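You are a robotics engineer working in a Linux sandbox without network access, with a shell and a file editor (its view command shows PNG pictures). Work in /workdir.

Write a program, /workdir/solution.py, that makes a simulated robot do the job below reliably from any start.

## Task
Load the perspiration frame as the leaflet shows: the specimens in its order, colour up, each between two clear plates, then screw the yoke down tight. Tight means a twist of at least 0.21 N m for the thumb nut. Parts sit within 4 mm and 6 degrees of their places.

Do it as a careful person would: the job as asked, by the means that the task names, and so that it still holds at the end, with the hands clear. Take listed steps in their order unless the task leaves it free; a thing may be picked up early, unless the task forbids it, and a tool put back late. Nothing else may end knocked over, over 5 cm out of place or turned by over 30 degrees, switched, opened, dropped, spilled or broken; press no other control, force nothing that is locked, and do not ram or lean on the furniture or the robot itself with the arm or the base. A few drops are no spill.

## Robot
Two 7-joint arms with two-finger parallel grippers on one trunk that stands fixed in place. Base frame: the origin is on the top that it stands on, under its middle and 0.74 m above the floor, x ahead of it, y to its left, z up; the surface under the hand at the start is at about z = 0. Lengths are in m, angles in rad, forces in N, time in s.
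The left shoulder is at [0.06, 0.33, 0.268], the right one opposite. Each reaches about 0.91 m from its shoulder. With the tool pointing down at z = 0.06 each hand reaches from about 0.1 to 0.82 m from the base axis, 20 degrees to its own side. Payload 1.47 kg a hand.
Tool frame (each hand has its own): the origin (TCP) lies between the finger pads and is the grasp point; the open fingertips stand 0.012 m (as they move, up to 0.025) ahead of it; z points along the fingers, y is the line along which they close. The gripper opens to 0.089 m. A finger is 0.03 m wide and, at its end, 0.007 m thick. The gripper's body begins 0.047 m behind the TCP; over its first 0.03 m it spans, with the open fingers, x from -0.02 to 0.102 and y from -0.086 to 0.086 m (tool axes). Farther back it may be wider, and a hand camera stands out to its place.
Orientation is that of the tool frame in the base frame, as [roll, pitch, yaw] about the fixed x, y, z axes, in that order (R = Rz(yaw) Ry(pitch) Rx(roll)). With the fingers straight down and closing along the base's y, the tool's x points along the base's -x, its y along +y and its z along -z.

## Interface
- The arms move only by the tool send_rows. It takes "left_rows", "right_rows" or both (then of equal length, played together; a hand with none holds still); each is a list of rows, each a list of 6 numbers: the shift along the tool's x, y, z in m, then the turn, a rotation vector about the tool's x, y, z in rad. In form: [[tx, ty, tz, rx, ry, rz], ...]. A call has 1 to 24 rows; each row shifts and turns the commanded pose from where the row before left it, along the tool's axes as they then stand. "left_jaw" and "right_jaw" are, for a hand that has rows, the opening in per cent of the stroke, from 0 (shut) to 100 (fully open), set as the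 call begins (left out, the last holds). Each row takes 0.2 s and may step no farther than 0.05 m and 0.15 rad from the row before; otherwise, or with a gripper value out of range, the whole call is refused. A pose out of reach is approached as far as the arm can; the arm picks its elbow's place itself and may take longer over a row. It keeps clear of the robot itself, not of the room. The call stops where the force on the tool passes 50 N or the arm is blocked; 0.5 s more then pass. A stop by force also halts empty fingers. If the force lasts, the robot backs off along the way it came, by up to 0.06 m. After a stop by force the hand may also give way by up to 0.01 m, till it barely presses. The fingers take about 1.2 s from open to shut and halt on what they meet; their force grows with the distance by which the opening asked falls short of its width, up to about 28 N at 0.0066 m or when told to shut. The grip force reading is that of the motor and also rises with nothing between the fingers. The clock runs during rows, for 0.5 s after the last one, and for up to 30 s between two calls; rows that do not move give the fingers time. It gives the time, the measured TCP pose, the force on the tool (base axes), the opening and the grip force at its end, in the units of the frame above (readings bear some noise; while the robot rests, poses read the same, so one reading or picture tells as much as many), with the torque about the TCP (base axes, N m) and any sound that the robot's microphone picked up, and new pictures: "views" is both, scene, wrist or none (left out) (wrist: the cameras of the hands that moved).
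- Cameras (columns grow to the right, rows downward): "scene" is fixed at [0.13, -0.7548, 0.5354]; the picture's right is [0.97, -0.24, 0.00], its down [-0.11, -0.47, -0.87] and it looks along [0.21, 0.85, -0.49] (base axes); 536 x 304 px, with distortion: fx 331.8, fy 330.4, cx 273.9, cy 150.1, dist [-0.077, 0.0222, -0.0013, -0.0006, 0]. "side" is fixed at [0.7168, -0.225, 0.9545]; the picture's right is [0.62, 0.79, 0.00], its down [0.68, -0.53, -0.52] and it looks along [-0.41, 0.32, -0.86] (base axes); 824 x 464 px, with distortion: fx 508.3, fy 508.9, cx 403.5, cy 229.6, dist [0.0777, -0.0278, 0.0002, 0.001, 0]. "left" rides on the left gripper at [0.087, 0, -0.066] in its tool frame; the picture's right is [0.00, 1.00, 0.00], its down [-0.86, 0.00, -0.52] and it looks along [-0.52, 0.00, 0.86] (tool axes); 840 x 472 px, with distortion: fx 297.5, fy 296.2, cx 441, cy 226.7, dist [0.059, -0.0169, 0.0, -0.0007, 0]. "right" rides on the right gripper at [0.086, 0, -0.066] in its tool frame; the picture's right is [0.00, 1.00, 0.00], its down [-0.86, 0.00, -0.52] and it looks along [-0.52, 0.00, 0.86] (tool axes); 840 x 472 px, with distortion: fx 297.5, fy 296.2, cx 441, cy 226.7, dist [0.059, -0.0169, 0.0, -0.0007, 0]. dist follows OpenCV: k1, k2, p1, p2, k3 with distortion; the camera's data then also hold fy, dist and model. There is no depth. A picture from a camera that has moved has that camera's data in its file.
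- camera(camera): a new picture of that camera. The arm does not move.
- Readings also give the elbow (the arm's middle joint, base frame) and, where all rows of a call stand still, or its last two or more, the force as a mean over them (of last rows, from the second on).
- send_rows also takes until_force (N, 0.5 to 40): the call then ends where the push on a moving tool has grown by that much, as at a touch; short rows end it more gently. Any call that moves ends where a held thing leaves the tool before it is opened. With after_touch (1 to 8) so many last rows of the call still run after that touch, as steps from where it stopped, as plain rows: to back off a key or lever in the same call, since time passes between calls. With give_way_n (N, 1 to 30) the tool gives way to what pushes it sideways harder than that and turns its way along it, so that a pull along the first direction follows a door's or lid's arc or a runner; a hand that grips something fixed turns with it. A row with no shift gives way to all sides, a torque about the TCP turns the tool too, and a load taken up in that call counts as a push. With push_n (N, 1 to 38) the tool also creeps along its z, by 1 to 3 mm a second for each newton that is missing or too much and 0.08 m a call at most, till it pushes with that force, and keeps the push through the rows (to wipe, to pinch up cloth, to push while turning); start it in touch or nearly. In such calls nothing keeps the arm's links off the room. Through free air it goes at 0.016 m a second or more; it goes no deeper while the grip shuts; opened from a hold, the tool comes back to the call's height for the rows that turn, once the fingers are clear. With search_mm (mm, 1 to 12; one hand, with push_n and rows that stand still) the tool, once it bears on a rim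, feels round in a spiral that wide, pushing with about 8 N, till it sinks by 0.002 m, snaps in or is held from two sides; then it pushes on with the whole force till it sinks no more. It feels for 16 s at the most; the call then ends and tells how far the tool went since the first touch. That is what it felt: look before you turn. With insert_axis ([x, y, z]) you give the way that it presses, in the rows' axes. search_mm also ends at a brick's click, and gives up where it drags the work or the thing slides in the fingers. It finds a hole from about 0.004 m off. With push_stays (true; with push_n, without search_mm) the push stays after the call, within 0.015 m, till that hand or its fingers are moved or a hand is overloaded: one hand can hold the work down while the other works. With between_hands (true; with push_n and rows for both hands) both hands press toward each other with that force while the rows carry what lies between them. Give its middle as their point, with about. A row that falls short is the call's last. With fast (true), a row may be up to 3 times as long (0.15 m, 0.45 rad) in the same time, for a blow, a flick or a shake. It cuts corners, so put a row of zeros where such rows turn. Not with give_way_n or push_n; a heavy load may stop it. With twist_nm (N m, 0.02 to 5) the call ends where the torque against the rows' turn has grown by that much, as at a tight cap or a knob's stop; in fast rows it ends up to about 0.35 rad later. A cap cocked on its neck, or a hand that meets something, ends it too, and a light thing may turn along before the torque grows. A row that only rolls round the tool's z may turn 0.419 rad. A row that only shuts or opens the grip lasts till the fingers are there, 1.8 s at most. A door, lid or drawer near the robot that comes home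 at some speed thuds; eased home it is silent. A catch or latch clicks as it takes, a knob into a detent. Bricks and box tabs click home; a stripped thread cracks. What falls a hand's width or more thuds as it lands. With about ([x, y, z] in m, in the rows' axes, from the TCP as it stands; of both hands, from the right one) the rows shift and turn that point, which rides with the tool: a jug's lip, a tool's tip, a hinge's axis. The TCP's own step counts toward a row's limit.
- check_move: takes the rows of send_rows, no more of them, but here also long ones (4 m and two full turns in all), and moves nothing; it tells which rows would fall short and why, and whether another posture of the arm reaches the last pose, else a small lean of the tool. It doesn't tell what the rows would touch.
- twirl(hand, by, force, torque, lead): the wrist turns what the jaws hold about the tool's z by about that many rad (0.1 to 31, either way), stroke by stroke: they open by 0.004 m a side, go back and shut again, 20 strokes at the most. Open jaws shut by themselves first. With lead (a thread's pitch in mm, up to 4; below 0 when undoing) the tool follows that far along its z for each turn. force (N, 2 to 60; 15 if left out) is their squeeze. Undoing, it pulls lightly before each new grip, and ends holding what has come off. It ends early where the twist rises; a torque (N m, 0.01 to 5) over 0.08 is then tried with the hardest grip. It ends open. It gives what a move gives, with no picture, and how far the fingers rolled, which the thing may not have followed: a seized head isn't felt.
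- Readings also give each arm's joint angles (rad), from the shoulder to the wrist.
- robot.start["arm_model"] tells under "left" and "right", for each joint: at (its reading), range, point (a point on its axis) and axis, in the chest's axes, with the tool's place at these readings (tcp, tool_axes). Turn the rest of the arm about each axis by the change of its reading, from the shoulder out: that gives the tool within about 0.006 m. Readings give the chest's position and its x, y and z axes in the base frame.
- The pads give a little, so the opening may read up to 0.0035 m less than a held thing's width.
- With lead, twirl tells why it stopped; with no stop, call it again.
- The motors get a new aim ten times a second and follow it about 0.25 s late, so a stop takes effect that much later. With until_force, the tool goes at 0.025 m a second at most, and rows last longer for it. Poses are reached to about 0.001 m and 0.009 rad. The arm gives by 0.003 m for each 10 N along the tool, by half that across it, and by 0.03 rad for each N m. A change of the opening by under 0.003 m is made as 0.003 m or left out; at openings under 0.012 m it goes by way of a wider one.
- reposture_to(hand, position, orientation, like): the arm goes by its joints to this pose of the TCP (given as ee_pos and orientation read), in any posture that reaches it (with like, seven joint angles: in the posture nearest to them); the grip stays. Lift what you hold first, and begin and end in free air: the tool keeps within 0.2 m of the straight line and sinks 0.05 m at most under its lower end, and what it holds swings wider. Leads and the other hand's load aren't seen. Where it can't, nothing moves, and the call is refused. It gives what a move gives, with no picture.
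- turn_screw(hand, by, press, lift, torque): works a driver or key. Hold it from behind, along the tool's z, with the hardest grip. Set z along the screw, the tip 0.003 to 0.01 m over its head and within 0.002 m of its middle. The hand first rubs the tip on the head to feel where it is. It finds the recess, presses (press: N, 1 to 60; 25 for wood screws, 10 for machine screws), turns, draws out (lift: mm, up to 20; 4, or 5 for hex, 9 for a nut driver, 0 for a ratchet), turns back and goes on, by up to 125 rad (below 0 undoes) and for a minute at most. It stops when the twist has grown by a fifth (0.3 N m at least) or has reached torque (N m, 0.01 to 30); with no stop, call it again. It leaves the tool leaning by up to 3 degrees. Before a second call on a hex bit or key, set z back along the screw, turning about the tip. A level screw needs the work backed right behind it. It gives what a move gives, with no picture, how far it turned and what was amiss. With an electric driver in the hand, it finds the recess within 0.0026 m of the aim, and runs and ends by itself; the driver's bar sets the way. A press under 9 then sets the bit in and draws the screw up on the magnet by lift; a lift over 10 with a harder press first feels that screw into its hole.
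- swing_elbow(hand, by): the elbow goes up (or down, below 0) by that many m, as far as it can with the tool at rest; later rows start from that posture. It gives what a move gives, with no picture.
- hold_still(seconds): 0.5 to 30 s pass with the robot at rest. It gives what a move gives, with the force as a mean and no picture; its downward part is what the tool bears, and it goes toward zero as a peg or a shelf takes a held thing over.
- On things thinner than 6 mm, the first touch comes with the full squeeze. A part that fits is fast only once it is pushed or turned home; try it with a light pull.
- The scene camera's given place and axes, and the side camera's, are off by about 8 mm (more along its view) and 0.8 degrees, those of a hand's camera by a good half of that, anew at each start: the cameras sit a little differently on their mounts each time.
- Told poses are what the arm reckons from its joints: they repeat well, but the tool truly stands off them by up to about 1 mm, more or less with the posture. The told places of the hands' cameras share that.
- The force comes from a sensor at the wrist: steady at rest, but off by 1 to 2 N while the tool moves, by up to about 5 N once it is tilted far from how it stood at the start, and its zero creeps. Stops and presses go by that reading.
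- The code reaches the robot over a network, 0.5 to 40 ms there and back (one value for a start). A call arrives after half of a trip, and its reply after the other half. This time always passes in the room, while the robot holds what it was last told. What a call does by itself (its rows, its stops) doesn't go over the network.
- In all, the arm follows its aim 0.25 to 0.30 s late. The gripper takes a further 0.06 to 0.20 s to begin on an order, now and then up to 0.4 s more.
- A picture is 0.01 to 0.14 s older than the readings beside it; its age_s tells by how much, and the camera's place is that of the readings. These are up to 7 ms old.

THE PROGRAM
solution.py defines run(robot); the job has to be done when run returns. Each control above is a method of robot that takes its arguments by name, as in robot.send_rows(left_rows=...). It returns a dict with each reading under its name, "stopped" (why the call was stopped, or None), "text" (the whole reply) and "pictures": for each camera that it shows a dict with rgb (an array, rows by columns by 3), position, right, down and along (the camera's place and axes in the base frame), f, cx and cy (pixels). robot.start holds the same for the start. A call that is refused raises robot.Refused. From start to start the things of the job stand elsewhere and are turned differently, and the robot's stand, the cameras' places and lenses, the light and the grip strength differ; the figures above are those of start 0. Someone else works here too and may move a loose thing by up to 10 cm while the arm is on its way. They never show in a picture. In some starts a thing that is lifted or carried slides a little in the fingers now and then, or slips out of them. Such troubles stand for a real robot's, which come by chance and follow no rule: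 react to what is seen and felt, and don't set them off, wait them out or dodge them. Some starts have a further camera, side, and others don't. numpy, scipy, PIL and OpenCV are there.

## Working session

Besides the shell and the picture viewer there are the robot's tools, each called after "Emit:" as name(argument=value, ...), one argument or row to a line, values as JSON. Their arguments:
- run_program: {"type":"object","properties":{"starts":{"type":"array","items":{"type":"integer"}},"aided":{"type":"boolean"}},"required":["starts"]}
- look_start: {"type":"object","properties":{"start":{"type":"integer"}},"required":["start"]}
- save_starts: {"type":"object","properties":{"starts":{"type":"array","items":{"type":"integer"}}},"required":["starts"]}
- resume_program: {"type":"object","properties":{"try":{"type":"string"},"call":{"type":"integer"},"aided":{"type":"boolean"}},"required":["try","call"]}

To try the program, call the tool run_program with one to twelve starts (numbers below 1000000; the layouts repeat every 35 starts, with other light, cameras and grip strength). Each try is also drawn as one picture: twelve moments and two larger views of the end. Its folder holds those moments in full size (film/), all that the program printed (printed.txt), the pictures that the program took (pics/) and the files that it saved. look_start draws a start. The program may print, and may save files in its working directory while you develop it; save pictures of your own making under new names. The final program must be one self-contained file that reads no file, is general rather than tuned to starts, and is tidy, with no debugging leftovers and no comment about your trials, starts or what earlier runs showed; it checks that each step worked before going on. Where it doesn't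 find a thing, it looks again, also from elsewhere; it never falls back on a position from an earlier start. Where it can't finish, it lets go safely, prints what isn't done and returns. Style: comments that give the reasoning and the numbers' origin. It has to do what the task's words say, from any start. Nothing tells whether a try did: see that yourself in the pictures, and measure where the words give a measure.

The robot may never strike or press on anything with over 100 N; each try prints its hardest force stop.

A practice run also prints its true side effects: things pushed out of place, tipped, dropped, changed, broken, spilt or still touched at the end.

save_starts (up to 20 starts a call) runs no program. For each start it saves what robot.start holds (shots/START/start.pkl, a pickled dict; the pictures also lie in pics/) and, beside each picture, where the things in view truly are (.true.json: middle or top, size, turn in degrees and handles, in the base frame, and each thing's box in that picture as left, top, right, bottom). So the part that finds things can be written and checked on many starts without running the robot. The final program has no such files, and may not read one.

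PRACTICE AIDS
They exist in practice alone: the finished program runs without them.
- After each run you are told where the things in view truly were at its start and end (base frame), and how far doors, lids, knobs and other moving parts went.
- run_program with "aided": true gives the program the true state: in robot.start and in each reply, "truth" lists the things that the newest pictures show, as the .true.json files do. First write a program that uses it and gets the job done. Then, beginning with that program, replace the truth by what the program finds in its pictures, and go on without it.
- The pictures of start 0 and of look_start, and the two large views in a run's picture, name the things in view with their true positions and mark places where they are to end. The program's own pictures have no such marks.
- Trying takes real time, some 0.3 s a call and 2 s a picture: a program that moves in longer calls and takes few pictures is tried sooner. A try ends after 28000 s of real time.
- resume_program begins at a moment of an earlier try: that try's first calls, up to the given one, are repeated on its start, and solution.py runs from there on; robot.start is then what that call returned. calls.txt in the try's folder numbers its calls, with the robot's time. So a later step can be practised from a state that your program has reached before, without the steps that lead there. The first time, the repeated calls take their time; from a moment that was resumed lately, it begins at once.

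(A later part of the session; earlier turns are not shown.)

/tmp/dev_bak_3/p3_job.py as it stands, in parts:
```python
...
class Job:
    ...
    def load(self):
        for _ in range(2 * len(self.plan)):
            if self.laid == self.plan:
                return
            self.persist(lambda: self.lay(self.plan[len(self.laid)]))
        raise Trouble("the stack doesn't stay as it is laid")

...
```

```bash
cd /workdir; cat dev/p2c_fit.py dev/p2d_fallen.py dev/hook.py dev/main_dev.py dev/build.sh
```

```text
# ----------------------------------------------------------------------------------------------
# Measuring a part to a fraction of a millimetre
# ----------------------------------------------------------------------------------------------
def circle(x, z, radius, count):
    angles = np.arange(count) * 2 * np.pi / count
    ring = np.c_[np.cos(angles), np.sin(angles), 0 * angles]
    return (x, 0, z) + radius * ring, ring


def wireframe(kind, eye):
    """Points on the edges of a part that show from eye (given in the part's axes), and the
    level direction square to the edge at each. The chamfer shows as part of a side. A side
    that faces the eye ends at its foot, which the eye can't make out on a clear plate."""
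    if kind is NUT:
        foot, outward = circle(0, NUT_HUB, kind.width / 2, 40)
        top = circle(0, kind.thickness - 0.0002, kind.width / 2 - kind.chamfer, 40)[0]
        facing = ((eye - foot) * outward).sum(1, keepdims=True) > 0
        pieces = [(np.where(facing, foot, top), outward),
                  circle(0, kind.thickness, NUT_BORE / 2, 32)]
        return tuple(np.vstack(a) for a in zip(*pieces))
    pieces = []
    for axis, sign in itertools.product((0, 1), (1, -1)):
        out, run = np.roll((kind.length / 2, kind.width / 2), -axis)
        outward, along = sign * np.eye(3)[axis], np.eye(3)[1 - axis]
        count = 44 if kind is FRAME else 24         # of a loaded frame only the corners may show
        line = out * outward + np.linspace(-1, 1, count)[:, None] * (run - 0.002) * along
        top = line + (0, 0, kind.thickness) - kind.chamfer * outward
        foot = line + (0, 0, kind.chamfer)
        sight = eye - out * outward
        spread = sight @ outward / (sight @ sight) * kind.thickness    # the side's width in rad
        if spread <= 0 or kind is PLATE:
            edges = [top]
        else:       # under four pixels apart, the two edges blur into one
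            edges = [top, foot] if spread > 0.013 else [(top + foot) / 2]
        pieces += [(edge, np.tile(outward, (len(edge), 1))) for edge in edges]
    if kind is YOKE:
        pieces += [circle(x, kind.thickness, YOKE_BORE / 2, 16) for x in (STUD_X, -STUD_X)]
    return tuple(np.vstack(a) for a in zip(*pieces))


class Edges:
    """How sharply the colour changes across a part's outline, for each point of the outline
    and each offset from it in half pixels."""

    def __init__(self, view, kind, pose, spans):
        eye = apply(inverse(pose), view.camera[:3, 3])
        points, outward = wireframe(kind, eye)
        pixels = view.project(apply(pose, points))
        along = view.project(apply(pose, points + 1e-4 * np.cross(outward, (0, 0, 1)))) - pixels
        along /= np.linalg.norm(along, axis=1, keepdims=True) + 1e-9
        across = along[:, ::-1] * (1, -1)        # outward, for a part seen from above
        # Pixels across the edge for each m or rad that the part moves by.
        rates = np.stack([((view.project(apply(pose @ nudge(step), points)) - pixels) * across)
                          .sum(1) / 1e-4 for step in 1e-4 * np.eye(6)], 1)
        self.reach = int(2 * min(70, (np.abs(rates) @ spans).max()) + 24)
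        offsets = np.arange(-self.reach - 2, self.reach + 3) / 2
        lines = pixels[:, None] + offsets[:, None] * across[:, None]
        reads = [view.read(lines + k * along[:, None]) for k in (-1.5, 0, 1.5)]
        colours = np.mean([np.exp(c) for c, _ in reads], axis=0)
        free = reads[1][1][:, 4:] & reads[1][1][:, :-4]
        fall = colours[:, :-4] - colours[:, 4:]
        self.slope = np.linalg.norm(fall, axis=-1) * free
        if kind in SPECIMENS:       # mostly where its colour ends: steel may glint beside it
            self.slope = 1.5 * np.abs(hue(fall)) * free + 0.2 * self.slope
        elif kind is PLATE:         # a side that shows is darker than the face
            self.slope *= (fall.sum(-1) > 0) | (((eye - points) * outward).sum(1) < 0)[:, None]
        # Grain makes steps of up to 4 % of the brightness; a plate's edge makes 10 to 30 %.
        step = np.maximum(self.slope / np.linalg.norm(colours[:, 2:-2], axis=-1) - 0.04, 0)
        ridge = self.slope >= cv2.dilate(self.slope, np.ones((1, 5)))
        self.ridges = (ridge * step / (step + 0.06)).astype(np.float32)
        if kind in SPECIMENS:       # its stitches make edges too, but with webbing beyond them
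            webbing = has_hue(np.log(colours[:, 2:-2]), kind.hue, 0.2, 20).astype(np.float32)
            self.ridges *= np.roll(cv2.blur(webbing, (13, 1)), -12, 1) < 0.4
        self.shown = free[:, self.reach]
        self.points, self.outward, self.pixels = points, outward, pixels
        self.across, self.rates = across, rates

    def best_change(self, spans, blur):
        """The change of pose, from a grid, that brings the most points onto edges. Returns
        the grid's steps as well."""
        steps = blur / np.percentile(np.abs(self.rates), 90, axis=0).clip(1)
        axes = [np.arange(-n, n + 1) * step for step, n in zip(steps, np.rint(spans / steps))]
        changes = np.stack(np.meshgrid(*axes), -1).reshape(-1, 6).astype(np.float32)
        spread = np.max([np.roll(self.ridges, k, 1) * (1 - (k / (2 * blur + 1)) ** 2)
                         for k in range(-2 * blur, 2 * blur + 1)], axis=0)
        spread[:, [0, -1]] = 0
        score = np.zeros(len(changes))
        for profile, rate in zip(spread, self.rates):
            score += profile.take(np.rint(2 * changes @ rate).astype(int) + self.reach, mode="clip")
        score -= 2 * ((changes / np.maximum(spans, steps)) ** 2).sum(1)     # ties go to the nearer
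        return changes[score.argmax()], steps

    def offsets(self, within=2.5):
        """The offset in pixels of the clearest edge close to each point, and its weight."""
        near = np.arange(-int(2 * within), int(2 * within) + 1)
        weighed = self.ridges[:, self.reach + near] * (1 - (near / (2 * within + 1)) ** 2)
        rows, at = np.arange(len(weighed)), self.reach + near[weighed.argmax(1)]
        before, top, after = (self.slope[rows, at + k] for k in (-1, 0, 1))
        between_cells = 0.5 * (before - after) / np.minimum(before - 2 * top + after, -1e-6)
        return (at - self.reach + between_cells.clip(-1, 1)) / 2, weighed.max(1) * self.shown


def polish(views, kind, pose, play):
    """Draw a part's outline onto the edges next to it, by least squares within the play. Returns
    the pose and the share of the outline that bears it out."""
    moved, play = np.zeros(6), np.array(play, float)
    for tolerance in (4.0, 2.5, 1.5, 1.0, 0.8):
        edges = [Edges(view, kind, pose, np.zeros(6)) for view in views]
        offsets, weights = np.hstack([e.offsets(tolerance + 1.5) for e in edges])
        weights = weights / (1 + (offsets / tolerance) ** 2) ** 2
        rates = np.vstack([e.rates for e in edges]) * play
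        normal = rates.T * weights @ rates + np.eye(6)
        change = np.linalg.solve(normal, rates.T @ (weights * offsets) - moved)
        pose, moved = pose @ nudge(change * play), moved + change
    # Both the length and the width have to be borne out, by eight points each at the least.
    hits = (np.abs(offsets) < 1.2) & (weights > 0.12)
    groups = np.vstack([e.shown[:, None] & (np.abs(e.outward[:, :2]) > 0.7) for e in edges]).T
    return pose, min(hits[group].sum() / max(8, group.sum()) for group in groups)


def measure(view, kind, pose, spans, play=(0,) * 6):
    """Fit a part's outline to a view. The pose may be off by spans (shifts and turns in the
    part's axes), which a grid is searched for, and by the smaller play."""
    spans, play = np.array(spans, float), np.maximum(spans, play)
    for blur in (3, 1):
        change, steps = Edges(view, kind, pose, spans).best_change(spans, blur)
        pose, spans = pose @ nudge(change), np.minimum(spans, 1.5 * steps)
    return polish([view], kind, pose, play)


def fit_mount(arm, views, poses):
    """The camera's place on the tool with which the frame's outline, as fitted in each view
    by itself, comes out at one level place in all of them. Returns the two places, and what
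    is left of the misfit in pixels."""
    marks = []
    for view, pose in zip(views, poses):
        edges = Edges(view, FRAME, pose, np.zeros(6))
        offsets, weights = edges.offsets()
        good = (weights > 0.3) & (np.abs(offsets) < 1.2)
        seen = edges.pixels + offsets[:, None] * edges.across
        # A fit may have the frame either way round.
        turn = flat_pose(0, 0, 0, np.pi * np.rint((heading(pose) - heading(poses[0])) / np.pi))
        marks.append((view, apply(turn, edges.points[good]), seen[good], edges.across[good]))

    def misfit(unknown):
        frame, mount = flat_pose(*unknown[6:8], 0, unknown[8]), arm.mount @ nudge(unknown[:6])
        errors = [((view.project(apply(frame, points), view.tool @ mount) - seen) * across).sum(1)
                  for view, points, seen, across in marks]
        # The mount is off by some 4 mm and 0.4 degrees. The two dozen points of a side share
        # the arm's own error of half a pixel, so against that each is worth only 2.5 pixels.
        return np.concatenate(errors + [2.5 * unknown[:6] / np.repeat((0.004, 0.007), 3)])

    guess = np.r_[np.zeros(6), poses[0][:2, 3], heading(poses[0])]
    result = least_squares(misfit, guess, x_scale=0.001)
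    return (arm.mount @ nudge(result.x[:6]), flat_pose(*result.x[6:8], 0, result.x[8]),
            np.percentile(np.abs(result.fun), 80))


# ----------------------------------------------------------------------------------------------
# Finding a part that has fallen, and may lie tilted on anything
# ----------------------------------------------------------------------------------------------
FOUND = 1.2


class Clues:
    """What a view says for and against poses of a part, as maps that are quick to read."""

    def __init__(self, view, kind, others):
        self.view, self.kind = view, kind
        colours = view.log - view.arm.cast
        strength = np.abs(hue(colours))
        if kind is PLATE:           # against it speaks only the bare top; the rest may shine through
            bare = (strength < 0.08) & (colours.mean(-1) < view.arm.shade + 0.35)
            face = np.where(has_hue(colours, kind.hue, 0.08, 20) & (strength < 0.5), 1, -0.1 - bare)
        elif kind is PRESSURE_PLATE:
            face = np.where(strength < 0.1, (colours.mean(-1) - view.arm.shade) / 0.5 - 0.4, -1)
        else:
            face = np.where(has_hue(colours, kind.hue, 0.25), 1, -1)
        ceiling = np.ones(face.shape, np.float32)
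        for box in others:          # their colours are accounted for
            cv2.fillConvexPoly(ceiling, view.hull(box), 0.1)
        self.face = face.clip(-1, ceiling).astype(np.float32) * view.free
        self.dark = np.clip((view.arm.shade - colours.mean(-1)) / 0.2, -1, 1) * (strength < 0.1)
        slopes = np.stack([cv2.Sobel(view.log, -1, 1 - axis, axis, scale=0.25) for axis in (0, 1)])
        turned = [np.linalg.norm(np.tensordot((-np.sin(a), np.cos(a)), slopes, 1), axis=-1) / 3 ** 0.5
                  for a in np.arange(8) * np.pi / 8]
        free = cv2.erode(view.free, np.ones((3, 3)))
        self.sharp = [np.clip((turned[k] - 0.7 * turned[k - 4] - 0.03) / 0.08, 0, 1) * free
                      for k in range(8)]
        self.edges = None
        along = np.linspace(-0.4, 0.4, 6) * (0.4 if kind is NUT else 1)     # four short tangents
        outline = [(side, k) for side in (-0.5, 0.5) for k in along]
        outline += [(k, side) for side, k in outline]
        inside = list(itertools.product(along, (-0.3, 0.3)))
        self.points = np.c_[np.array(outline + inside) * (kind.length, kind.width),
                            np.full(36, kind.thickness)]
        if kind is PRESSURE_PLATE:
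            self.points = np.vstack([self.points, [(x, 0, BOSS_TOP) for x in (BOSS_X, -BOSS_X)]])

    def blur(self, radius):
        wide = np.ones((2 * (radius // 2) + 1,) * 2)
        self.edges = np.stack([cv2.GaussianBlur(cv2.dilate(edge, wide), (0, 0), radius / 2)
                               for edge in self.sharp])

    def score(self, places, turns):
        """Up to 1 for an outline that lies on edges of its own direction, and as much for a
        face that covers the part's colour and no other."""
        pixels = self.view.project(self.points @ turns.transpose(0, 2, 1) + places[:, None])
        column, row = np.rint(pixels).astype(int).clip(0, np.subtract(self.face.shape, 1)[::-1]).T
        runs = pixels[:, 5:24:6] - pixels[:, 0:24:6]
        direction = np.rint(np.arctan2(runs[..., 1], runs[..., 0]) * 8 / np.pi).astype(int) % 8
        sides = self.edges[direction.T.repeat(6, 0), row[:24], column[:24]].reshape(4, 6, -1).mean(1)
        sight = self.view.camera[:3, 3] - places
        facing = (turns[:, :, 2] * sight).sum(1) / np.linalg.norm(sight, axis=1)
        face = self.face[row[24:36], column[24:36]].mean(0)
        if self.kind is PRESSURE_PLATE:
            face = (face + self.dark[row[36:], column[36:]].mean(0)) / 2
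        return (0.75 * sides.mean(0) + 0.25 * sides.min(0) + face) * facing.clip(0.01) ** 0.5


def locate(views, kind, place, others, ground, hints):
    """The pose of a part within 0.15 m of a place that all the views agree on, or None. Random
    poses that keep above the ground are scored on blurred edges, and the best of them climb on
    ever sharper ones. The hints are likely poses, which are weighed in any case."""
    clues = [Clues(view, kind, others) for view in views]
    dice = np.random.default_rng(0)
    underside = np.array(list(itertools.product(*np.outer((kind.length, kind.width),
                                                          (-0.5, 0, 0.5)), [0])))

    def height(places, turns):
        points = underside @ turns.transpose(0, 2, 1) + places[:, None]
        return (points[..., 2] - ground(points)).min(1)

    def score(places, turns):
        return sum(clue.score(places, turns) for clue in clues) / len(clues)

    count = 50000
    tilts = dice.normal(size=(count, 3)) * dice.choice((0.03, 0.2, 0.5), (count, 1)) * (1, 1, 0)
    yaws = dice.uniform(0, np.pi, (count, 1)) * (0, 0, 1)
    turns = (Rotation.from_rotvec(tilts) * Rotation.from_rotvec(yaws)).as_matrix()
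    places = np.c_[place[:2] + dice.uniform(-0.15, 0.15, (count, 2)), np.zeros(count)]
    places[:, 2] = 0.07 * dice.random(count) ** 3 - height(places, turns)
    for radius, keep, step in ((9, 240, 0.006), (5, 120, 0.003), (3, 60, 0.002), (1, 40, 0.001)):
        for clue in clues:
            clue.blur(radius)
        best = np.argsort(-score(places, turns))[:keep]
        places, turns = places[best], turns[best]
        for _ in range(10):
            moves = dice.normal(size=(keep, 24, 6)) * step * dice.random((keep, 24, 1))
            moves[:, 0] = 0
            spins = Rotation.from_rotvec(moves[..., 3:].reshape(-1, 3) * (45, 25, 20))
            turns = turns.repeat(24, 0) @ spins.as_matrix()
            places = (places[:, None] + moves[..., :3]).reshape(-1, 3)
            places[:, 2] += np.maximum(0, -0.002 - height(places, turns))
            best = score(places, turns).reshape(keep, 24).argmax(1) + 24 * np.arange(keep)
            places, turns = places[best], turns[best]
    poses = list(hints)
    for k in np.argsort(-score(places, turns)):
        if all(np.linalg.norm(places[k] - p[:3, 3]) + 0.05 * np.linalg.norm(turns[k, :, 2] - p[:3, 2])
               > 0.004 for p in poses):
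            poses.append(make_pose(places[k], turns[k]))
    found = []
    for pose in poses[:len(hints) + 8]:
        pose, support = polish(views, kind, pose, (.002, .002, .002, .05, .03, .03 * (kind is not NUT)))
        single = pose[None, :3, 3], pose[None, :3, :3]
        log('    cand', round(support, 2), round(score(*single)[0], 2), six(pose)[:3], np.degrees(np.arcsin(pose[2, :2])))  #DBG
        if height(*single) > -0.003:
            found.append(Part(kind, pose, support + score(*single)[0], fallen=True))
    return max(found, key=lambda part: part.score, default=None)

# ---- development logging
import pickle, time, builtins
def say(*a):
    with open('log.txt','a') as f: builtins.print(*a,file=f)
class Spy:
    def __init__(s, robot):
        s.r=robot; s.start=robot.start; s.Refused=robot.Refused; s.log=[]; s.tag=''; s.n=0; s.troubles=0; s.inject=None; s.trace=open('trace.txt','w'); s.count={}; s.truth=robot.start.get('truth'); s.state={}
        s.note(robot.start)
        global SPY; SPY=s
    def note(s,rep):
        if rep.get('truth'): s.truth=rep['truth']
        s.state.update({k:v for k,v in rep.items() if k not in('pictures','arm_model','text','truth')})
        for cam,p in rep.get('pictures',{}).items():
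            k=s.count[cam]=s.count.get(cam,-1)+1
            s.log.append(dict({a:b for a,b in p.items() if a!='rgb'},cam=cam,k=k,n=s.n,tag=s.tag,state=dict(s.state),truth=rep.get('truth')))
    def __getattr__(s,name):
        def f(**k):
            s.n+=1
            if name=='camera':
                import sys; f=sys._getframe(2); s.tag=f.f_code.co_name
            rep=s.inject(s,name,k) if s.inject else None
            if rep is None: rep=getattr(s.r,name)(**k)
            s.note(rep)
            h=k.get('hand') or ('left' if 'left_rows' in k else 'right' if 'right_rows' in k else None)
            if h and name!='check_move': builtins.print(s.n,name[:4],h[0],len(k.get(h+'_rows',[])),{a:b for a,b in k.items() if 'rows' not in a and a not in('hand','position','orientation','like')},'t%.1f'%rep['t'],(1000*np.array(rep[h+'_ee_pos'])).round(1),np.array(rep[h+'_ft_force']),'gap %.1f'%(1000*rep[h+'_finger_gap']),np.array(rep[h+'_joint angles']),(rep['stopped'] or '')[:40],file=s.trace,flush=True)
            if rep['stopped'] and 'as much as was asked' not in rep['stopped']: say('  [%d] %s stopped: %s'%(s.n,name,rep['stopped'].split(';')[0]))
            elif rep['stopped'] and VERBOSE: h='left' if 'left_rows' in k else 'right'; say('  [%d] touch z=%.1f'%(s.n,1000*rep[h+'_ee_pos'][2]),rep[h+'_ft_force'],rep[h+'_torque'],rep['stopped'][:22])
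            if name=='reposture_to' and np.abs(np.subtract(k['like'],rep[k['hand']+'_joint angles'])).max()>0.05: say('  [%d] reposture'%s.n,k['hand'],np.round(k['like'],2),rep[k['hand']+'_joint angles'])
            if name=='check_move' and 'short' in rep['text']: say('  [%d] check:'%s.n,rep['text'].split('(row')[-1][:75])
            for l in rep['text'].split('\n'):
                if any(w in l.split(':')[0] for w in('sound','hear','micro')): say('  [%d]'%s.n,l)
            return rep
        return f
    def save(s): pickle.dump(s.log,open('log.pkl','wb'))

np.set_printoptions(precision=2,suppress=True,linewidth=200)
SPY=None; VERBOSE=False
NM={'frame':'frame base','clear plate':'acrylic plate','pressure plate':'pressure plate','yoke':'yoke bar','thumb nut':'thumb nut'}
def six(p): return np.r_[p[:3,3]*1000,np.degrees(rotation_vector(p[:3,:3]))].round(1)
def log(*a,truth=None,view=None):
    x=[]
    if truth and SPY and SPY.truth:
        k,p=truth; c=[t for t in SPY.truth if t['name']==NM.get(k.name,'webbing specimen')]
        if c:
            t=min(c,key=lambda t:np.linalg.norm(np.array(t['centre'])-p[:3,3])); d=apply(inverse(p),t['centre'])*1000
            x=['| true',d[:2].round(1),'foot %.1f'%(t['foot_top_z'][0]*1000-p[2,3]*1000),'yaw %.1f'%np.degrees(wrap(2*(np.radians(t['yaw'])-heading(p)))/2),'tilt',t['tilt']]
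    say('[%d]'%(SPY.n if SPY else 0),*a,*x)

STATES={}
def dump(job):
    st={k:v for k,v in SPY.start.items() if k not in('truth','text')}
    st['pictures']={c:{k:v for k,v in p.items() if k!='rgb'} for c,p in st['pictures'].items()}
    STATES[SPY.n]=dict(start=st,wanted={k.name:v for k,v in job.wanted.items()},parts=[(p.kind.name,p.pose,p.score,p.fallen) for p in job.parts],laid=[k.name for k in job.laid],plan=[k.name for k in job.plan],loads=[a.load and a.load.name for a in job.pilot.arms],
        attrs=copy.deepcopy({k:v for k,v in vars(job).items() if isinstance(v,(float,int,np.ndarray)) or k=='nuts'}),leaflet=job.pilot.leaflet,readings=dict(SPY.state),
        arms=[(a.mount,a.calibrated,a.cast,a.shade,a.grip,a.span) for a in job.pilot.arms],truth=SPY.truth)
    if job.bare and 'bare' not in STATES: STATES['bare']=[c.cell_contents for c in job.bare.__closure__ if isinstance(c.cell_contents,np.ndarray)][0].astype(np.float16)
    pickle.dump(STATES,open('states.pkl','wb'))
def restore(robot,S):
    K={k.name:k for k in KIT}; now=dict(robot.start); spy=Spy(robot); spy.start=S['start']; job=Job(spy)
    job.pilot.arms[0].readings.update(S['readings']); job.pilot.arms[0].readings.update(now)
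    spy.state.update(S['readings'])
    job.wanted={K[k]:v for k,v in S['wanted'].items()}; job.parts=[Part(K[k],*r) for k,*r in S['parts']]
    job.laid=[K[k] for k in S['laid']]; job.plan=[K[k] for k in S['plan']]
    room=S['bare'].astype(float)
    job.bare=lambda p: room[tuple(np.rint((p[:2]-(0.4,0))/.005+170).astype(int).clip(0,340)[::-1])]
    for a,l in zip(job.pilot.arms,S['loads']): a.load=K.get(l); a.target=a.pose
    vars(job).update(S['attrs']); job.pilot.set_room(S['leaflet'])
    for a,r in zip(job.pilot.arms,S['arms']): a.mount,a.calibrated,a.cast,a.shade,a.grip,a.span=r
    return spy,job
def drive(robot,job,work=None):
    t=time.time()
    try: (work or job.work)(); print('DONE')
    except (Trouble,robot.Refused) as e: print('TROUBLE',e); dump(job)
    finally: robot.save(); print('real',round(time.time()-t))
    job.withdraw()

def run(robot):
    robot=Spy(robot); drive(robot,Job(robot))
cd /workdir/dev; cat p1_core.py p2a_view.py p2b_find.py p2c_fit.py p2d_fallen.py p3_job.py hook.py ${1:-main_dev.py} > ../solution.py; python3 ../tools/lint.py; python3 -m py_compile ../solution.py
```

```bash
cd /workdir; ls runs | tail -15; cat tools/sumr.py; cat dev/t_v.py; cat dev/t_show.py | head -40; cat dev/resume.py
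```

```text
024_start3
024_start5
024_start6
024_start7
025_start1
025_start4
025_start6
026_start10
026_start15
026_start20
026_start21
026_start22
026_start24
026_start26
026_start4
import sys,glob,re
for pat in sys.argv[1:]:
  for d in sorted(glob.glob('/workdir/runs/'+pat+'_start*')):
    L=(open(d+'/log.txt').read()+open(d+'/printed.txt').read()).split('\n'); print('==',d.split('/')[-1],sum('LAY' in l for l in L),'lays',L[-2][:120])
    last=''
    for l in L:
        if 'LAY' in l: last=l
        hit=re.search(r'DROP|TROUBLE|Error|failed|stopped: (?!the twist)|sound|survey.*\(|search|RECOVER|NOTE|IK',l)
        m=re.search(r'\]\s+(size|aim|frame|on stud) (?:[a-z ]*?)(\d\.\d+)',l)
        if m and float(m[2])<0.6: hit=True
        m=re.search(r'aim \S+ \[(.*?)\]',l)
        if m and max(abs(float(x)) for x in m[1].split())>2.5: hit=True
        m=re.search(r'laid \| true \[(.*?)\] foot (\S+) yaw (\S+)',l)
        if m and (max(abs(float(x)) for x in m[1].split())>2 or abs(float(m[2]))>1.6 or abs(float(m[3]))>2): hit=True
        m=re.search(r'lowered \[(.*?)\]',l)
        if m and abs(float(m[1].split()[2]))>3: hit=True
        if hit:
            if last: print('   ',last); last=''
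            print('   ',l[:170])
import sys; sys.path.insert(0,'/workdir/dev')
from t_show import *
# usage: t_v.py out run:call run:call ...
ims=[]; R={}
for a in sys.argv[2:]:
    r,n=a.split(':'); d='/workdir/runs/'+r
    if d not in R: R[d]=load_run(d)
    v=R[d][int(n)]; im=cv2.imread(v.file); cv2.putText(im,a,(5,20),0,.6,(0,255,255),2); ims.append(im)
while len(ims)%2: ims.append(ims[0]*0)
cv2.imwrite('/workdir/view/'+sys.argv[1]+'.png',np.vstack([np.hstack(ims[i:i+2]) for i in range(0,len(ims),2)]))
import sys; sys.path.insert(0,'/workdir/dev')
from t_fit import *
import re
def load_run(d):
    vs=run_views(g,d)
    for a in {v.arm for v in vs}:
        m=top_colour([v for v in vs if v.arm is a and v.meta['tag']=='look_around']); a.cast=m-m.mean(); a.shade=m.mean()
    for l in open(d+'/log.txt' if os.path.exists(d+'/log.txt') else d+'/printed.txt'):
        m=re.search(r'calibrated (\w+) \S+ \[(.*?)\]',l)
        if m:
            x=np.array(m[2].split(),float); a=[v.arm for v in vs if v.arm.side==m[1]][0]; a.mount=a.mount@nudge(np.r_[x[:3]/1000,np.radians(x[3:])])
    return {v.meta['n']:v for v in vs}
def crop(v,items,box=(270,10),k=2,size=(300,400)):
    im=cv2.resize(bgr(v),None,fx=k,fy=k,interpolation=cv2.INTER_CUBIC)
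    for kd,p in items: draw(im,v,kd,p,k)
    return im[k*box[1]:k*(box[1]+size[1]),k*box[0]:k*(box[0]+size[0])]
def load_resumed(d,sd,n):
    """views of a resumed try; sd,n: folder and key of the dumped state"""
    S=pickle.load(open(sd+'/states.pkl','rb'))[n]; L=pickle.load(open(d+'/log.pkl','rb')); rd=dict(S['start'])
    arms={c:Arm(Fake(S['start']),rd,c) for c in('left','right')}
    for a,(m,c,t) in zip(arms.values(),S['arms']): a.mount,a.calibrated,a.cast=m,c,t
    out={}
    for c in arms:
        Lc=[l for l in L if l['cam']==c and l['n']>0]; fs=sorted(glob.glob(f"{d}/pics/*_{c}.png"))[-len(Lc):]
        for l,f in zip(Lc,fs):
            rd.update(l['state']); v=View(arms[c],dict(l,rgb=cv2.imread(f)[...,::-1])); v.meta=l; v.file=f; out[l['n']]=v
    return out,S
# usage: resume.py run_dir call main_file  -> builds solution.py with the state embedded
import sys,pickle,base64,zlib,subprocess
d,n,main=sys.argv[1],int(sys.argv[2]),sys.argv[3]
S=pickle.load(open(d+'/states.pkl','rb')); print(list(S)); S=dict(S[n],bare=S['bare'],truth=None)
open('/workdir/dev/_resume.py','w').write("\nimport base64,zlib\nSAVED=pickle.loads(zlib.decompress(base64.b64decode(%r)))\n"%base64.b64encode(zlib.compress(pickle.dumps(S)))+open('/workdir/dev/'+main).read())
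subprocess.run(['sh','/workdir/dev/build.sh','_resume.py'])
```

```bash
cd /workdir; python3 - <<'E'
import pickle,numpy as np
np.set_printoptions(precision=3,suppress=True,linewidth=200)
s=pickle.load(open('shots/0/start.pkl','rb'))
for side in ('left','right'):
    m=s['arm_model'][side]
    print(side); 
    for k in m: print(k,np.array(m[k]))
E
cat dev/t_ik.py | head -60
```

```text
left
at [-1.476 -0.266  1.085  2.031  0.247  1.248  2.656]
range [[-3.054  3.054]
 [-2.025  2.059]
 [-3.054  3.054]
 [-0.052  3.159]
 [-3.054  3.054]
 [-1.658  3.107]
 [-3.054  3.054]]
point [[0.06  0.33  0.   ]
 [0.06  0.33  0.   ]
 [0.053 0.253 0.283]
 [0.101 0.272 0.289]
 [0.418 0.418 0.251]
 [0.418 0.418 0.251]
 [0.485 0.454 0.154]]
axis [[ 0.     0.    -1.   ]
 [-0.996  0.095  0.   ]
 [ 0.025  0.262 -0.965]
 [-0.384  0.894  0.233]
 [-0.838 -0.443  0.318]
 [-0.467  0.884  0.001]
 [ 0.001 -0.001  1.   ]]
slides [False False False False False False False]
tcp [0.485 0.454 0.004]
tool_axes [[-1.    -0.     0.001]
 [-0.     1.     0.001]
 [-0.001  0.001 -1.   ]]
right
at [ 0.845 -0.28  -0.181  2.073 -0.051  1.344 -2.459]
range [[-3.054  3.054]
 [-2.025  2.059]
 [-3.054  3.054]
 [-0.052  3.159]
 [-3.054  3.054]
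 [-1.658  3.107]
 [-3.054  3.054]]
point [[ 0.06  -0.33   0.   ]
 [ 0.06  -0.33   0.   ]
 [ 0.006 -0.391  0.282]
 [ 0.046 -0.36   0.296]
 [ 0.321 -0.141  0.294]
 [ 0.321 -0.141  0.294]
 [ 0.38  -0.093  0.197]]
axis [[ 0.     0.     1.   ]
 [-0.748  0.664  0.   ]
 [-0.183 -0.207  0.961]
 [-0.621  0.782  0.05 ]
 [ 0.756  0.614 -0.225]
 [-0.63   0.776  0.   ]
 [ 0.     0.    -1.   ]]
slides [False False False False False False False]
tcp [ 0.38  -0.093  0.048]
tool_axes [[-1.  0.  0.]
 [ 0.  1.  0.]
 [ 0.  0. -1.]]
import sys; sys.path.insert(0,'/workdir/dev')
from t_show import *
st=pickle.load(open('shots/0/start.pkl','rb')); P=Pilot(Fake(st)); A={a.side:a for a in P.arms}
print(A['left'].low,A['left'].high)
out=[]
for d in sorted(glob.glob('runs/02[145]_start*')):
    L=pickle.load(open(d+'/log.pkl','rb'))
    for l0,l1 in zip(L,L[1:]):
        if l0['cam']==l1['cam'] and l0['tag']=='size_up' and l1['tag']=='size_up' and l1['n']-l0['n']==2:
            a=A[l0['cam']]; q0,q1=(np.array(l['state'][a.side+'_joint angles']) for l in(l0,l1))
            p=a.follow(q0,[a.forward(q1)[2]])
            if p is None: print('none',d,l0['n']); continue
            e=np.linalg.norm(a.forward(p[-1])[0][3]-a.forward(q1)[0][3])
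            out.append((e,d[5:],l0['n'],a.polar(a.forward(q1)[2][:3,3])[0],q0,q1,p[-1]))
out.sort(key=lambda o:-o[0])
for o in out[:14]: print('%.3f'%o[0],o[1],o[2],'r %.2f'%o[3],*o[4:])
print(len(out),np.percentile([o[0] for o in out],[50,75,90]))
```

```bash
cd /workdir; python3 tools/sumr.py 026_start15 2>/dev/null | head -5; for s in 15 21; do echo == $s; grep -v -E 'IK|cand|calib|inspect|read' runs/026_start$s/log.txt | cut -c1-200 | head -70; done
```

```text
== 15
[18] survey [0.55 0.05] []
[23] LAY clear plate
[39]   size clear plate 0.88 [ 1.8 14.5 -0.1 -0.   0.4  1.3] | true [-0.1  0.7] foot 0.1 yaw -0.6 tilt 0
[41]   size clear plate 0.88 [ 0.5  0.2  0.2  0.1 -0.1 -0.2] | true [-0.5  0.5] foot -0.2 yaw -0.4 tilt 0
[43]   low False [ 0.   0.3 -0.1  0.1 -0.3 -0.4]
[48]   aim 0.93 [ 0.3  0.4 -0.2 -0.1  0.2  0.1] 0.97 [ 0.3  0.4 -0.1 -0.1  0.3  0.1] | true [ 0.5 -0.1] foot -0.6 yaw -0.1 tilt 0
[48]   frame 1.0 [ 0.3  0.2 -0.   0.2] | true [-0.4  0. ] foot 0.0 yaw -0.0 tilt 0
[81]   NOTE not seated -0.007199999999999986 [0. 0. 0. 0. 0. 0.]
[86]   aim 0.96 [-0.   0.   0.1 -0.   0.1  0. ] 0.96 [-0.1  0.   0.1  0.   0.1  0. ] | true [ 0.4 -0.1] foot -0.7 yaw -0.1 tilt 0
[86]   frame 1.0 [ 0.2  0.1 -0.1 -0.1] | true [-0.6 -0.1] foot 0.1 yaw 0.0 tilt 0
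[119]   NOTE not seated -0.007199999999999986 [0. 0. 0. 0. 0. 0.]
[124]   aim 0.96 [-0. -0.  0. -0.  0. -0.] 0.94 [-0.  -0.   0.  -0.1  0.  -0. ] | true [0.1 0.2] foot -1.1 yaw 0.3 tilt 0
[124]   frame 1.0 [ 0.1 -0.3  0.  -0. ] | true [-0.7  0.2] foot 0.1 yaw 0.1 tilt 0
[157]   NOTE not seated -0.007199999999999986 [0. 0. 0. 0. 0. 0.]
[159]   NOTE the clear plate doesn't go into the frame
[166]   NOTE set aside [332.  245.4   1. ] 0.0219
[178]   frame 0.67 [ 1.7  2.7 -2.4 -0. ] | true [-2.5 -2.5] foot 2.5 yaw 0.1 tilt 0
[178]   RECOVER clear plate 2.46 [-107.7 -147.4    2. ] [-0.  1.] | true [-0.5  0. ] foot 0.5 yaw -0.1 tilt 0
[181]   frame 0.92 [-2.5 -3.5  1.8  0. ] | true [0.1 1. ] foot 0.7 yaw 0.1 tilt 0
[181] LAY clear plate
[181]   holds [(np.float64(2.5), [0.0, 0.0, -0.0, -0.0]), (np.float64(2.5), [3.142, 0.0, -0.0, -0.0]), (np.float64(2.36), [0.0, 0.014, -0.0, -0.0])]
[190]   low True [-0.8  0.2  0.3  0.1  0.1  0.1]
  [194] send_rows stopped: stopped in row 9 (left hand): the held thing left the tool
[194]   NOTE the clear plate has slipped out of the fingers
[194]   DROPPED clear plate [ 237.6  184.8  140.3 -179.6   -0.8    0.3]
[206]   frame 0.98 [ 1.6  1.9 -1.4 -0.1] | true [-1.5 -0.9] foot 2.1 yaw 0.2 tilt 0
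[206]   RECOVER clear plate 2.59 [-52.1 -82.9   2.4] [0. 0.] | true [-0.2  0.1] foot -0.3 yaw -0.2 tilt 0
[206] LAY clear plate
[206]   holds [(np.float64(2.2), [0.0, -0.03, -0.0, 0.0]), (np.float64(2.2), [3.142, -0.03, -0.0, 0.0]), (np.float64(1.67), [0.0, -0.014, -0.0, 0.0])]
[213]   low True [ -0.1  -0.2 -13.2   0.4   0.2  -0.4]
[213]   pick failed 0.072
[225]   frame 0.97 [ 0.7  0.3 -0.4  0.1] | true [-2.2 -1.2] foot 2.5 yaw 0.1 tilt 0
[225]   RECOVER clear plate 2.52 [-52.8 -83.1   2.3] [0. 0.] | true [-0.3  0.1] foot 0.2 yaw -0.3 tilt 0
[225]   holds [(np.float64(2.36), [3.142, -0.03, -0.0, 0.0]), (np.float64(2.01), [0.0, -0.03, -0.0, 0.0]), (np.float64(1.85), [3.142, -0.014, -0.0, 0.0])]
[232]   low True [  0.1   0.3 -13.   -0.1  -0.1   0.1]
[232]   pick failed 0.072
[243]   frame 0.98 [-2.4 -1.2  2.  -0. ] | true [ 0.2 -0. ] foot 0.5 yaw 0.1 tilt 0
[243]   RECOVER clear plate 2.46 [-50.6 -82.    0.3] [ 1. -0.] | true [-0.1  0.1] foot 0.3 yaw -0.2 tilt 0
[243]   holds [(np.float64(2.47), [0.0, -0.03, 0.0, 0.0]), (np.float64(2.27), [3.142, -0.03, 0.0, 0.0]), (np.float64(1.11), [0.0, -0.014, 0.0, 0.0])]
[250]   low True [ -0.    0.  -12.9  -0.   -0.   -0. ]
[250]   pick failed 0.072
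[262]   frame 0.97 [ 2.1  0.7 -2.1 -0. ] | true [-2.  -0.7] foot 2.6 yaw 0.2 tilt 0
[262]   RECOVER clear plate 2.48 [-52.6 -82.9   2.1] [0. 0.] | true [-0.2  0.3] foot 0.5 yaw -0.3 tilt 0
[262]   holds [(np.float64(2.65), [3.142, -0.03, -0.0, 0.0]), (np.float64(2.26), [0.0, -0.03, -0.0, 0.0]), (np.float64(1.8), [3.142, -0.014, -0.0, 0.0])]
[269]   low True [  0.2   0.3 -12.9   0.1  -0.3  -0. ]
[269]   pick failed 0.072
[280]   frame 0.98 [-2.  -0.6  2.2  0. ] | true [ 0.1 -0.1] foot 0.4 yaw 0.1 tilt 0
[280]   RECOVER clear plate 2.4 [-50.7 -82.2  -0.2] [ 1. -1.] | true [-0.   0.1] foot 0.6 yaw -0.3 tilt 0
[280]   holds [(np.float64(2.59), [3.142, -0.03, 0.0, 0.0]), (np.float64(2.28), [0.0, -0.03, 0.0, 0.0]), (np.float64(1.81), [3.142, -0.014, 0.0, 0.0])]
[287]   low True [ -0.4   0.1 -13.9   0.2   0.2  -0.1]
[287]   pick failed 0.072
[299]   frame 0.97 [ 1.8  0.9 -2.4 -0.1] | true [-1.7 -1. ] foot 2.8 yaw 0.3 tilt 0
[299]   RECOVER clear plate 2.5 [-52.4 -83.    2. ] [1. 0.] | true [-0.   0.1] foot 0.8 yaw -0.2 tilt 0
[299]   holds [(np.float64(2.09), [3.142, -0.014, -0.0, 0.0]), (np.float64(2.0), [3.142, -0.03, -0.0, 0.0]), (np.float64(1.88), [0.0, -0.014, -0.0, 0.0])]
[306]   low True [  0.4  -0.3 -13.3  -0.3   0.2   0. ]
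[306]   pick failed 0.072
[317]   frame 0.98 [-1.7 -0.9  2.4  0.1] | true [-0.1 -0.1] foot 0.4 yaw 0.2 tilt 0
[317]   RECOVER clear plate 2.43 [-50.6 -82.   -0.2] [ 0. -1.] | true [-0.4 -0. ] foot 0.6 yaw -0.1 tilt 0
[317]   holds [(np.float64(2.3), [0.0, -0.03, 0.0, 0.0]), (np.float64(1.56), [0.0, -0.014, 0.0, 0.0]), (np.float64(1.54), [3.142, -0.03, 0.0, 0.0])]
[324]   low True [  0.2   0.  -14.2   0.3  -0.1   0.2]
[324]   pick failed 0.072
[336]   frame 0.98 [ 1.6  0.9 -2.3 -0.1] | true [-1.7 -1. ] foot 2.7 yaw 0.2 tilt 0
[336]   RECOVER clear plate 2.53 [-52.4 -83.1   2.2] [0. 0.] | true [-0.1  0.2] foot 0.6 yaw -0.2 tilt 0
[336]   holds [(np.float64(2.8), [3.142, -0.03, -0.0, 0.0]), (np.float64(2.75), [0.0, -0.03, -0.0, 0.0]), (np.float64(2.05), [0.0, -0.014, -0.0, 0.0])]
[343]   low True [  0.    0.2 -12.9  -0.    0.1  -0.1]
[343]   pick failed 0.072
[354]   frame 0.98 [-1.9 -1.4  2.2  0.2] | true [0.2 0.3] foot 0.5 yaw 0.1 tilt 0
[354]   RECOVER clear plate 2.44 [-50.4 -81.7   0.2] [-0. -0.] | true [-0.3  0.3] foot 0.3 yaw -0.1 tilt 0
[354]   holds [(np.float64(2.71), [3.142, -0.03, 0.0, -0.0]), (np.float64(1.82), [0.0, -0.03, 0.0, -0.0]), (np.float64(1.49), [3.142, -0.014, 0.0, -0.0])]
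[362]   low True [ -0.1   0.2 -12.8  -0.1  -0.    0.1]
== 21
[18] survey [0.56 0.21] []
[23] LAY clear plate
[39]   size clear plate 0.94 [ -3.7 -13.3   0.4   0.1  -0.1   0.9] | true [1.8 0.4] foot -0.4 yaw 0.6 tilt 0
[41]   size clear plate 0.88 [-0.  -0.3  0.2  0.1  0.   0.1] | true [1.8 0.7] foot -0.2 yaw 0.6 tilt 0
[43]   low False [-0.5 -0.2  0.1 -0.2  0.2 -0.1]
  [46] check:  9: the arm would meet the robot's body; short by 0.043 m and 0.0 rad; anot
  [47] check:  9: the arm would meet the robot's body; short by 0.044 m and 0.0 rad; anot
  [48] check:  9: the arm would meet the robot's body; short by 0.007 m and 0.0 rad; anot
  [49] check:  9: the arm would meet the robot's body; short by 0.007 m and 0.0 rad; anot
  [50] check:  9: the arm would meet the robot's body; short by 0.043 m and 0.0 rad; anot
  [51] check:  9: the arm would meet the robot's body; short by 0.008 m and 0.0 rad; anot
[51]   reposture left [-1.2  -0.64  1.09  2.26 -2.55 -1.27  1.47]
[54]   reposture left [-1.2  -0.64  1.09  2.26 -2.55 -1.27 -1.67]
[57]   reposture left [-1.21  0.64  2.05  2.26  2.55 -1.27 -0.14]
[60]   reposture left [ 1.93 -0.64 -1.09  2.26  2.55 -1.27 -0.14]
[63]   reposture left [ 1.94  0.64 -2.05  2.26 -2.55 -1.27  1.47]
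[66]   NOTE the left hand finds no way there
[73]   NOTE set aside [239.5  75.8   1.3] 0.0219
[85]   frame 0.54 [-1.7 -1.2  0.4 -0. ] | true [2.2 2.1] foot -0.4 yaw 0.6 tilt 0
[85]   frame 1.0 [ 0.5 -1.   0.  -0.2] | true [0.1 1.9] foot -0.0 yaw 0.8 tilt 0
[85]   RECOVER clear plate 2.38 [-177.6   58.2   -0.5] [ 1. -0.] | true [ 1.4 -0.7] foot 0.5 yaw 0.5 tilt 0
[88]   frame 0.97 [-1.1  0.9  0.9 -0. ] | true [1.2 1. ] foot -0.9 yaw 0.8 tilt 0
[88] LAY clear plate
[88]   holds [(np.float64(2.5), [0.0, 0.0, 0.0, 0.0]), (np.float64(2.5), [3.142, 0.0, 0.0, 0.0]), (np.float64(2.36), [0.0, 0.014, 0.0, 0.0])]
[96]   low True [ 0.1  0.4  0.9 -0.1 -0.   0.1]
  [99] check:  9: the arm would meet the robot's body; short by 0.008 m and 0.0 rad; anot
  [100] check:  9: the arm would meet the robot's body; short by 0.008 m and 0.0 rad; anot
  [101] check:  9: the arm would meet the robot's body; short by 0.008 m and 0.0 rad; anot
  [102] check:  9: the arm would meet the robot's body; short by 0.008 m and 0.0 rad; anot
[105]   aim 0.67 [-0.1 -0.3 -0.5  0.   0.2 -0.3] 0.67 [-0.2 -0.4 -0.6  0.2  0.3 -0.4] | true [0.8 0.6] foot -0.9 yaw 0.1 tilt 0
[105]   frame 1.0 [ 0.6 -0.3 -0.8 -0.1] | true [0.6 1.3] foot -0.1 yaw 0.9 tilt 0
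[138]   NOTE not seated -0.007199999999999986 [0. 0. 0. 0. 0. 0.]
  [141] check:  9: the arm would meet the robot's body; short by 0.008 m and 0.0 rad; anot
[145]   aim 0.73 [-0.   0.   0.1  0.  -0.  -0. ] 0.75 [-0.  -0.   0.1  0.1  0.  -0. ] | true [ 0.3 -0.2] foot -0.6 yaw -0.1 tilt 0
[145]   frame 1.0 [ 0.   0.1 -0.1  0.5] | true [0.6 1.2] foot 0.0 yaw 0.4 tilt 0
[149]     z 89.6 [-1.14  0.05  1.4 ] [-0.03 -0.06 -0.01] [0. 0. 0.]
[162]     z 56.0 [-2.02 -0.41  0.  ] [-0.03  0.04 -0.03] [-0.5  0.  -0.1]
[178]   NOTE not seated -0.007199999999999986 [-1.  -0.1  0.   0.   0.  -0.2]
[183]   aim 0.77 [-0.  0. -0.  0.  0.  0.] 0.77 [-0.  0. -0.  0.  0.  0.] | true [0.4 0.3] foot -0.7 yaw 0.3 tilt 0
[183]   frame 1.0 [-0.1  0.2  0.2 -0.1] | true [0.6 1. ] foot -0.2 yaw 0.5 tilt 0
[188]     z 88.4 [-1.92 -0.44  3.3 ] [ 0.01 -0.12 -0.02] [0. 0. 0.]
[194]     z 72.8 [-3.2   0.17  6.7 ] [-0.01 -0.35  0.  ] [-0.5 -0.1 -0.1]
[195]     z 75.2 [-2.05 -0.19  6.9 ] [-0.   -0.37 -0.01] [-1.3 -0.1 -0.1]
[196]     z 77.6 [ 2.94  0.02 -0.2 ] [-0.02 -0.11  0.  ] [-2.1 -0.1 -0.1]
[221]   NOTE not seated -0.007199999999999986 [-1.6 -0.1  0.   0.   0.  -0.1]
[223]   NOTE the clear plate doesn't go into the frame
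[230]   NOTE set aside [237.6  75.4   0.3] 0.0221
[242]   frame 1.0 [-0.3 -0.7 -0.9 -0.4] | true [0.9 1.7] foot 0.8 yaw 0.9 tilt 0
[242]   RECOVER clear plate 2.57 [-178.3   57.6    0.3] [-0. -0.] | true [-0.8 -0.1] foot 0.5 yaw 0.4 tilt 0
[245]   frame 0.94 [0.3 1.3 0.8 0.2] | true [0.7 0.5] foot -0.0 yaw 0.7 tilt 0
[245] LAY clear plate
[245]   holds [(np.float64(2.5), [0.0, 0.0, 0.0, -0.0]), (np.float64(2.5), [3.142, 0.0, 0.0, -0.0]), (np.float64(2.36), [0.0, 0.014, 0.0, -0.0])]
[253]   low True [ 0.7 -0.7  0.5  0.   0.1 -0.1]
[258]   aim 0.84 [-0.3 -0.4 -0.   0.1 -0.   0.1] 0.84 [-0.3 -0.4 -0.   0.2 -0.1  0.1] | true [1.8 0.2] foot 0.1 yaw 0.4 tilt 0
[258]   frame 0.97 [ 0.3 -0.7  0.1 -0.1] | true [0.3 1.2] foot -0.2 yaw 0.8 tilt 0
[269]     z 66.8 [-2.72  0.    0.6 ] [-0.03 -0.    0.  ] [0. 0. 0.]
[288]     z 12.8 [0.78 0.49 2.8 ] [-0.03  0.05  0.  ] [-0.5  0.   0. ]
[288]   lowered [-0.4 -0.   0.1  0.  -0.2 -0.2]
[291]   laid | true [1.3 0.9] foot -0.2 yaw -0.2 tilt 0
[291] LAY red specimen
[294]   size red specimen 1.0 [ 0.4 -7.8  0.3 -0.   0.   0.2] | true [-0.1  0. ] foot -0.3 yaw 0.6 tilt 0
[296]   size red specimen 1.0 [-0.4  0.  -0.2  0.  -0.1  0. ] | true [0.3 0. ] foot 0.2 yaw 0.6 tilt 0
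[298]   low False [ 0.3 -0.  -0.2  0.3 -0.1 -0.1]
  [302] send_rows stopped: stopped in row 12 (left hand): the held thing left the tool
[302]   NOTE the red specimen has slipped out of the fingers
[302]   DROPPED red specimen [ 255.1  230.3  140.2 -151.3   97.5   -0.5]
[313]   frame 0.92 [ 0.7  0.5 -0.9  0.1] | true [-0.4  0.7] foot 0.8 yaw 0.7 tilt 0
[313]   RECOVER red specimen 0.47 [-43.7 190.5 103.5] [-26. -25.] | true [-90.3 -93.6] foot -102.7 yaw -86.6 tilt 153
[313] LAY red specimen
[313]   NOTE hunt red specimen [0.3 0.  0. ]
```

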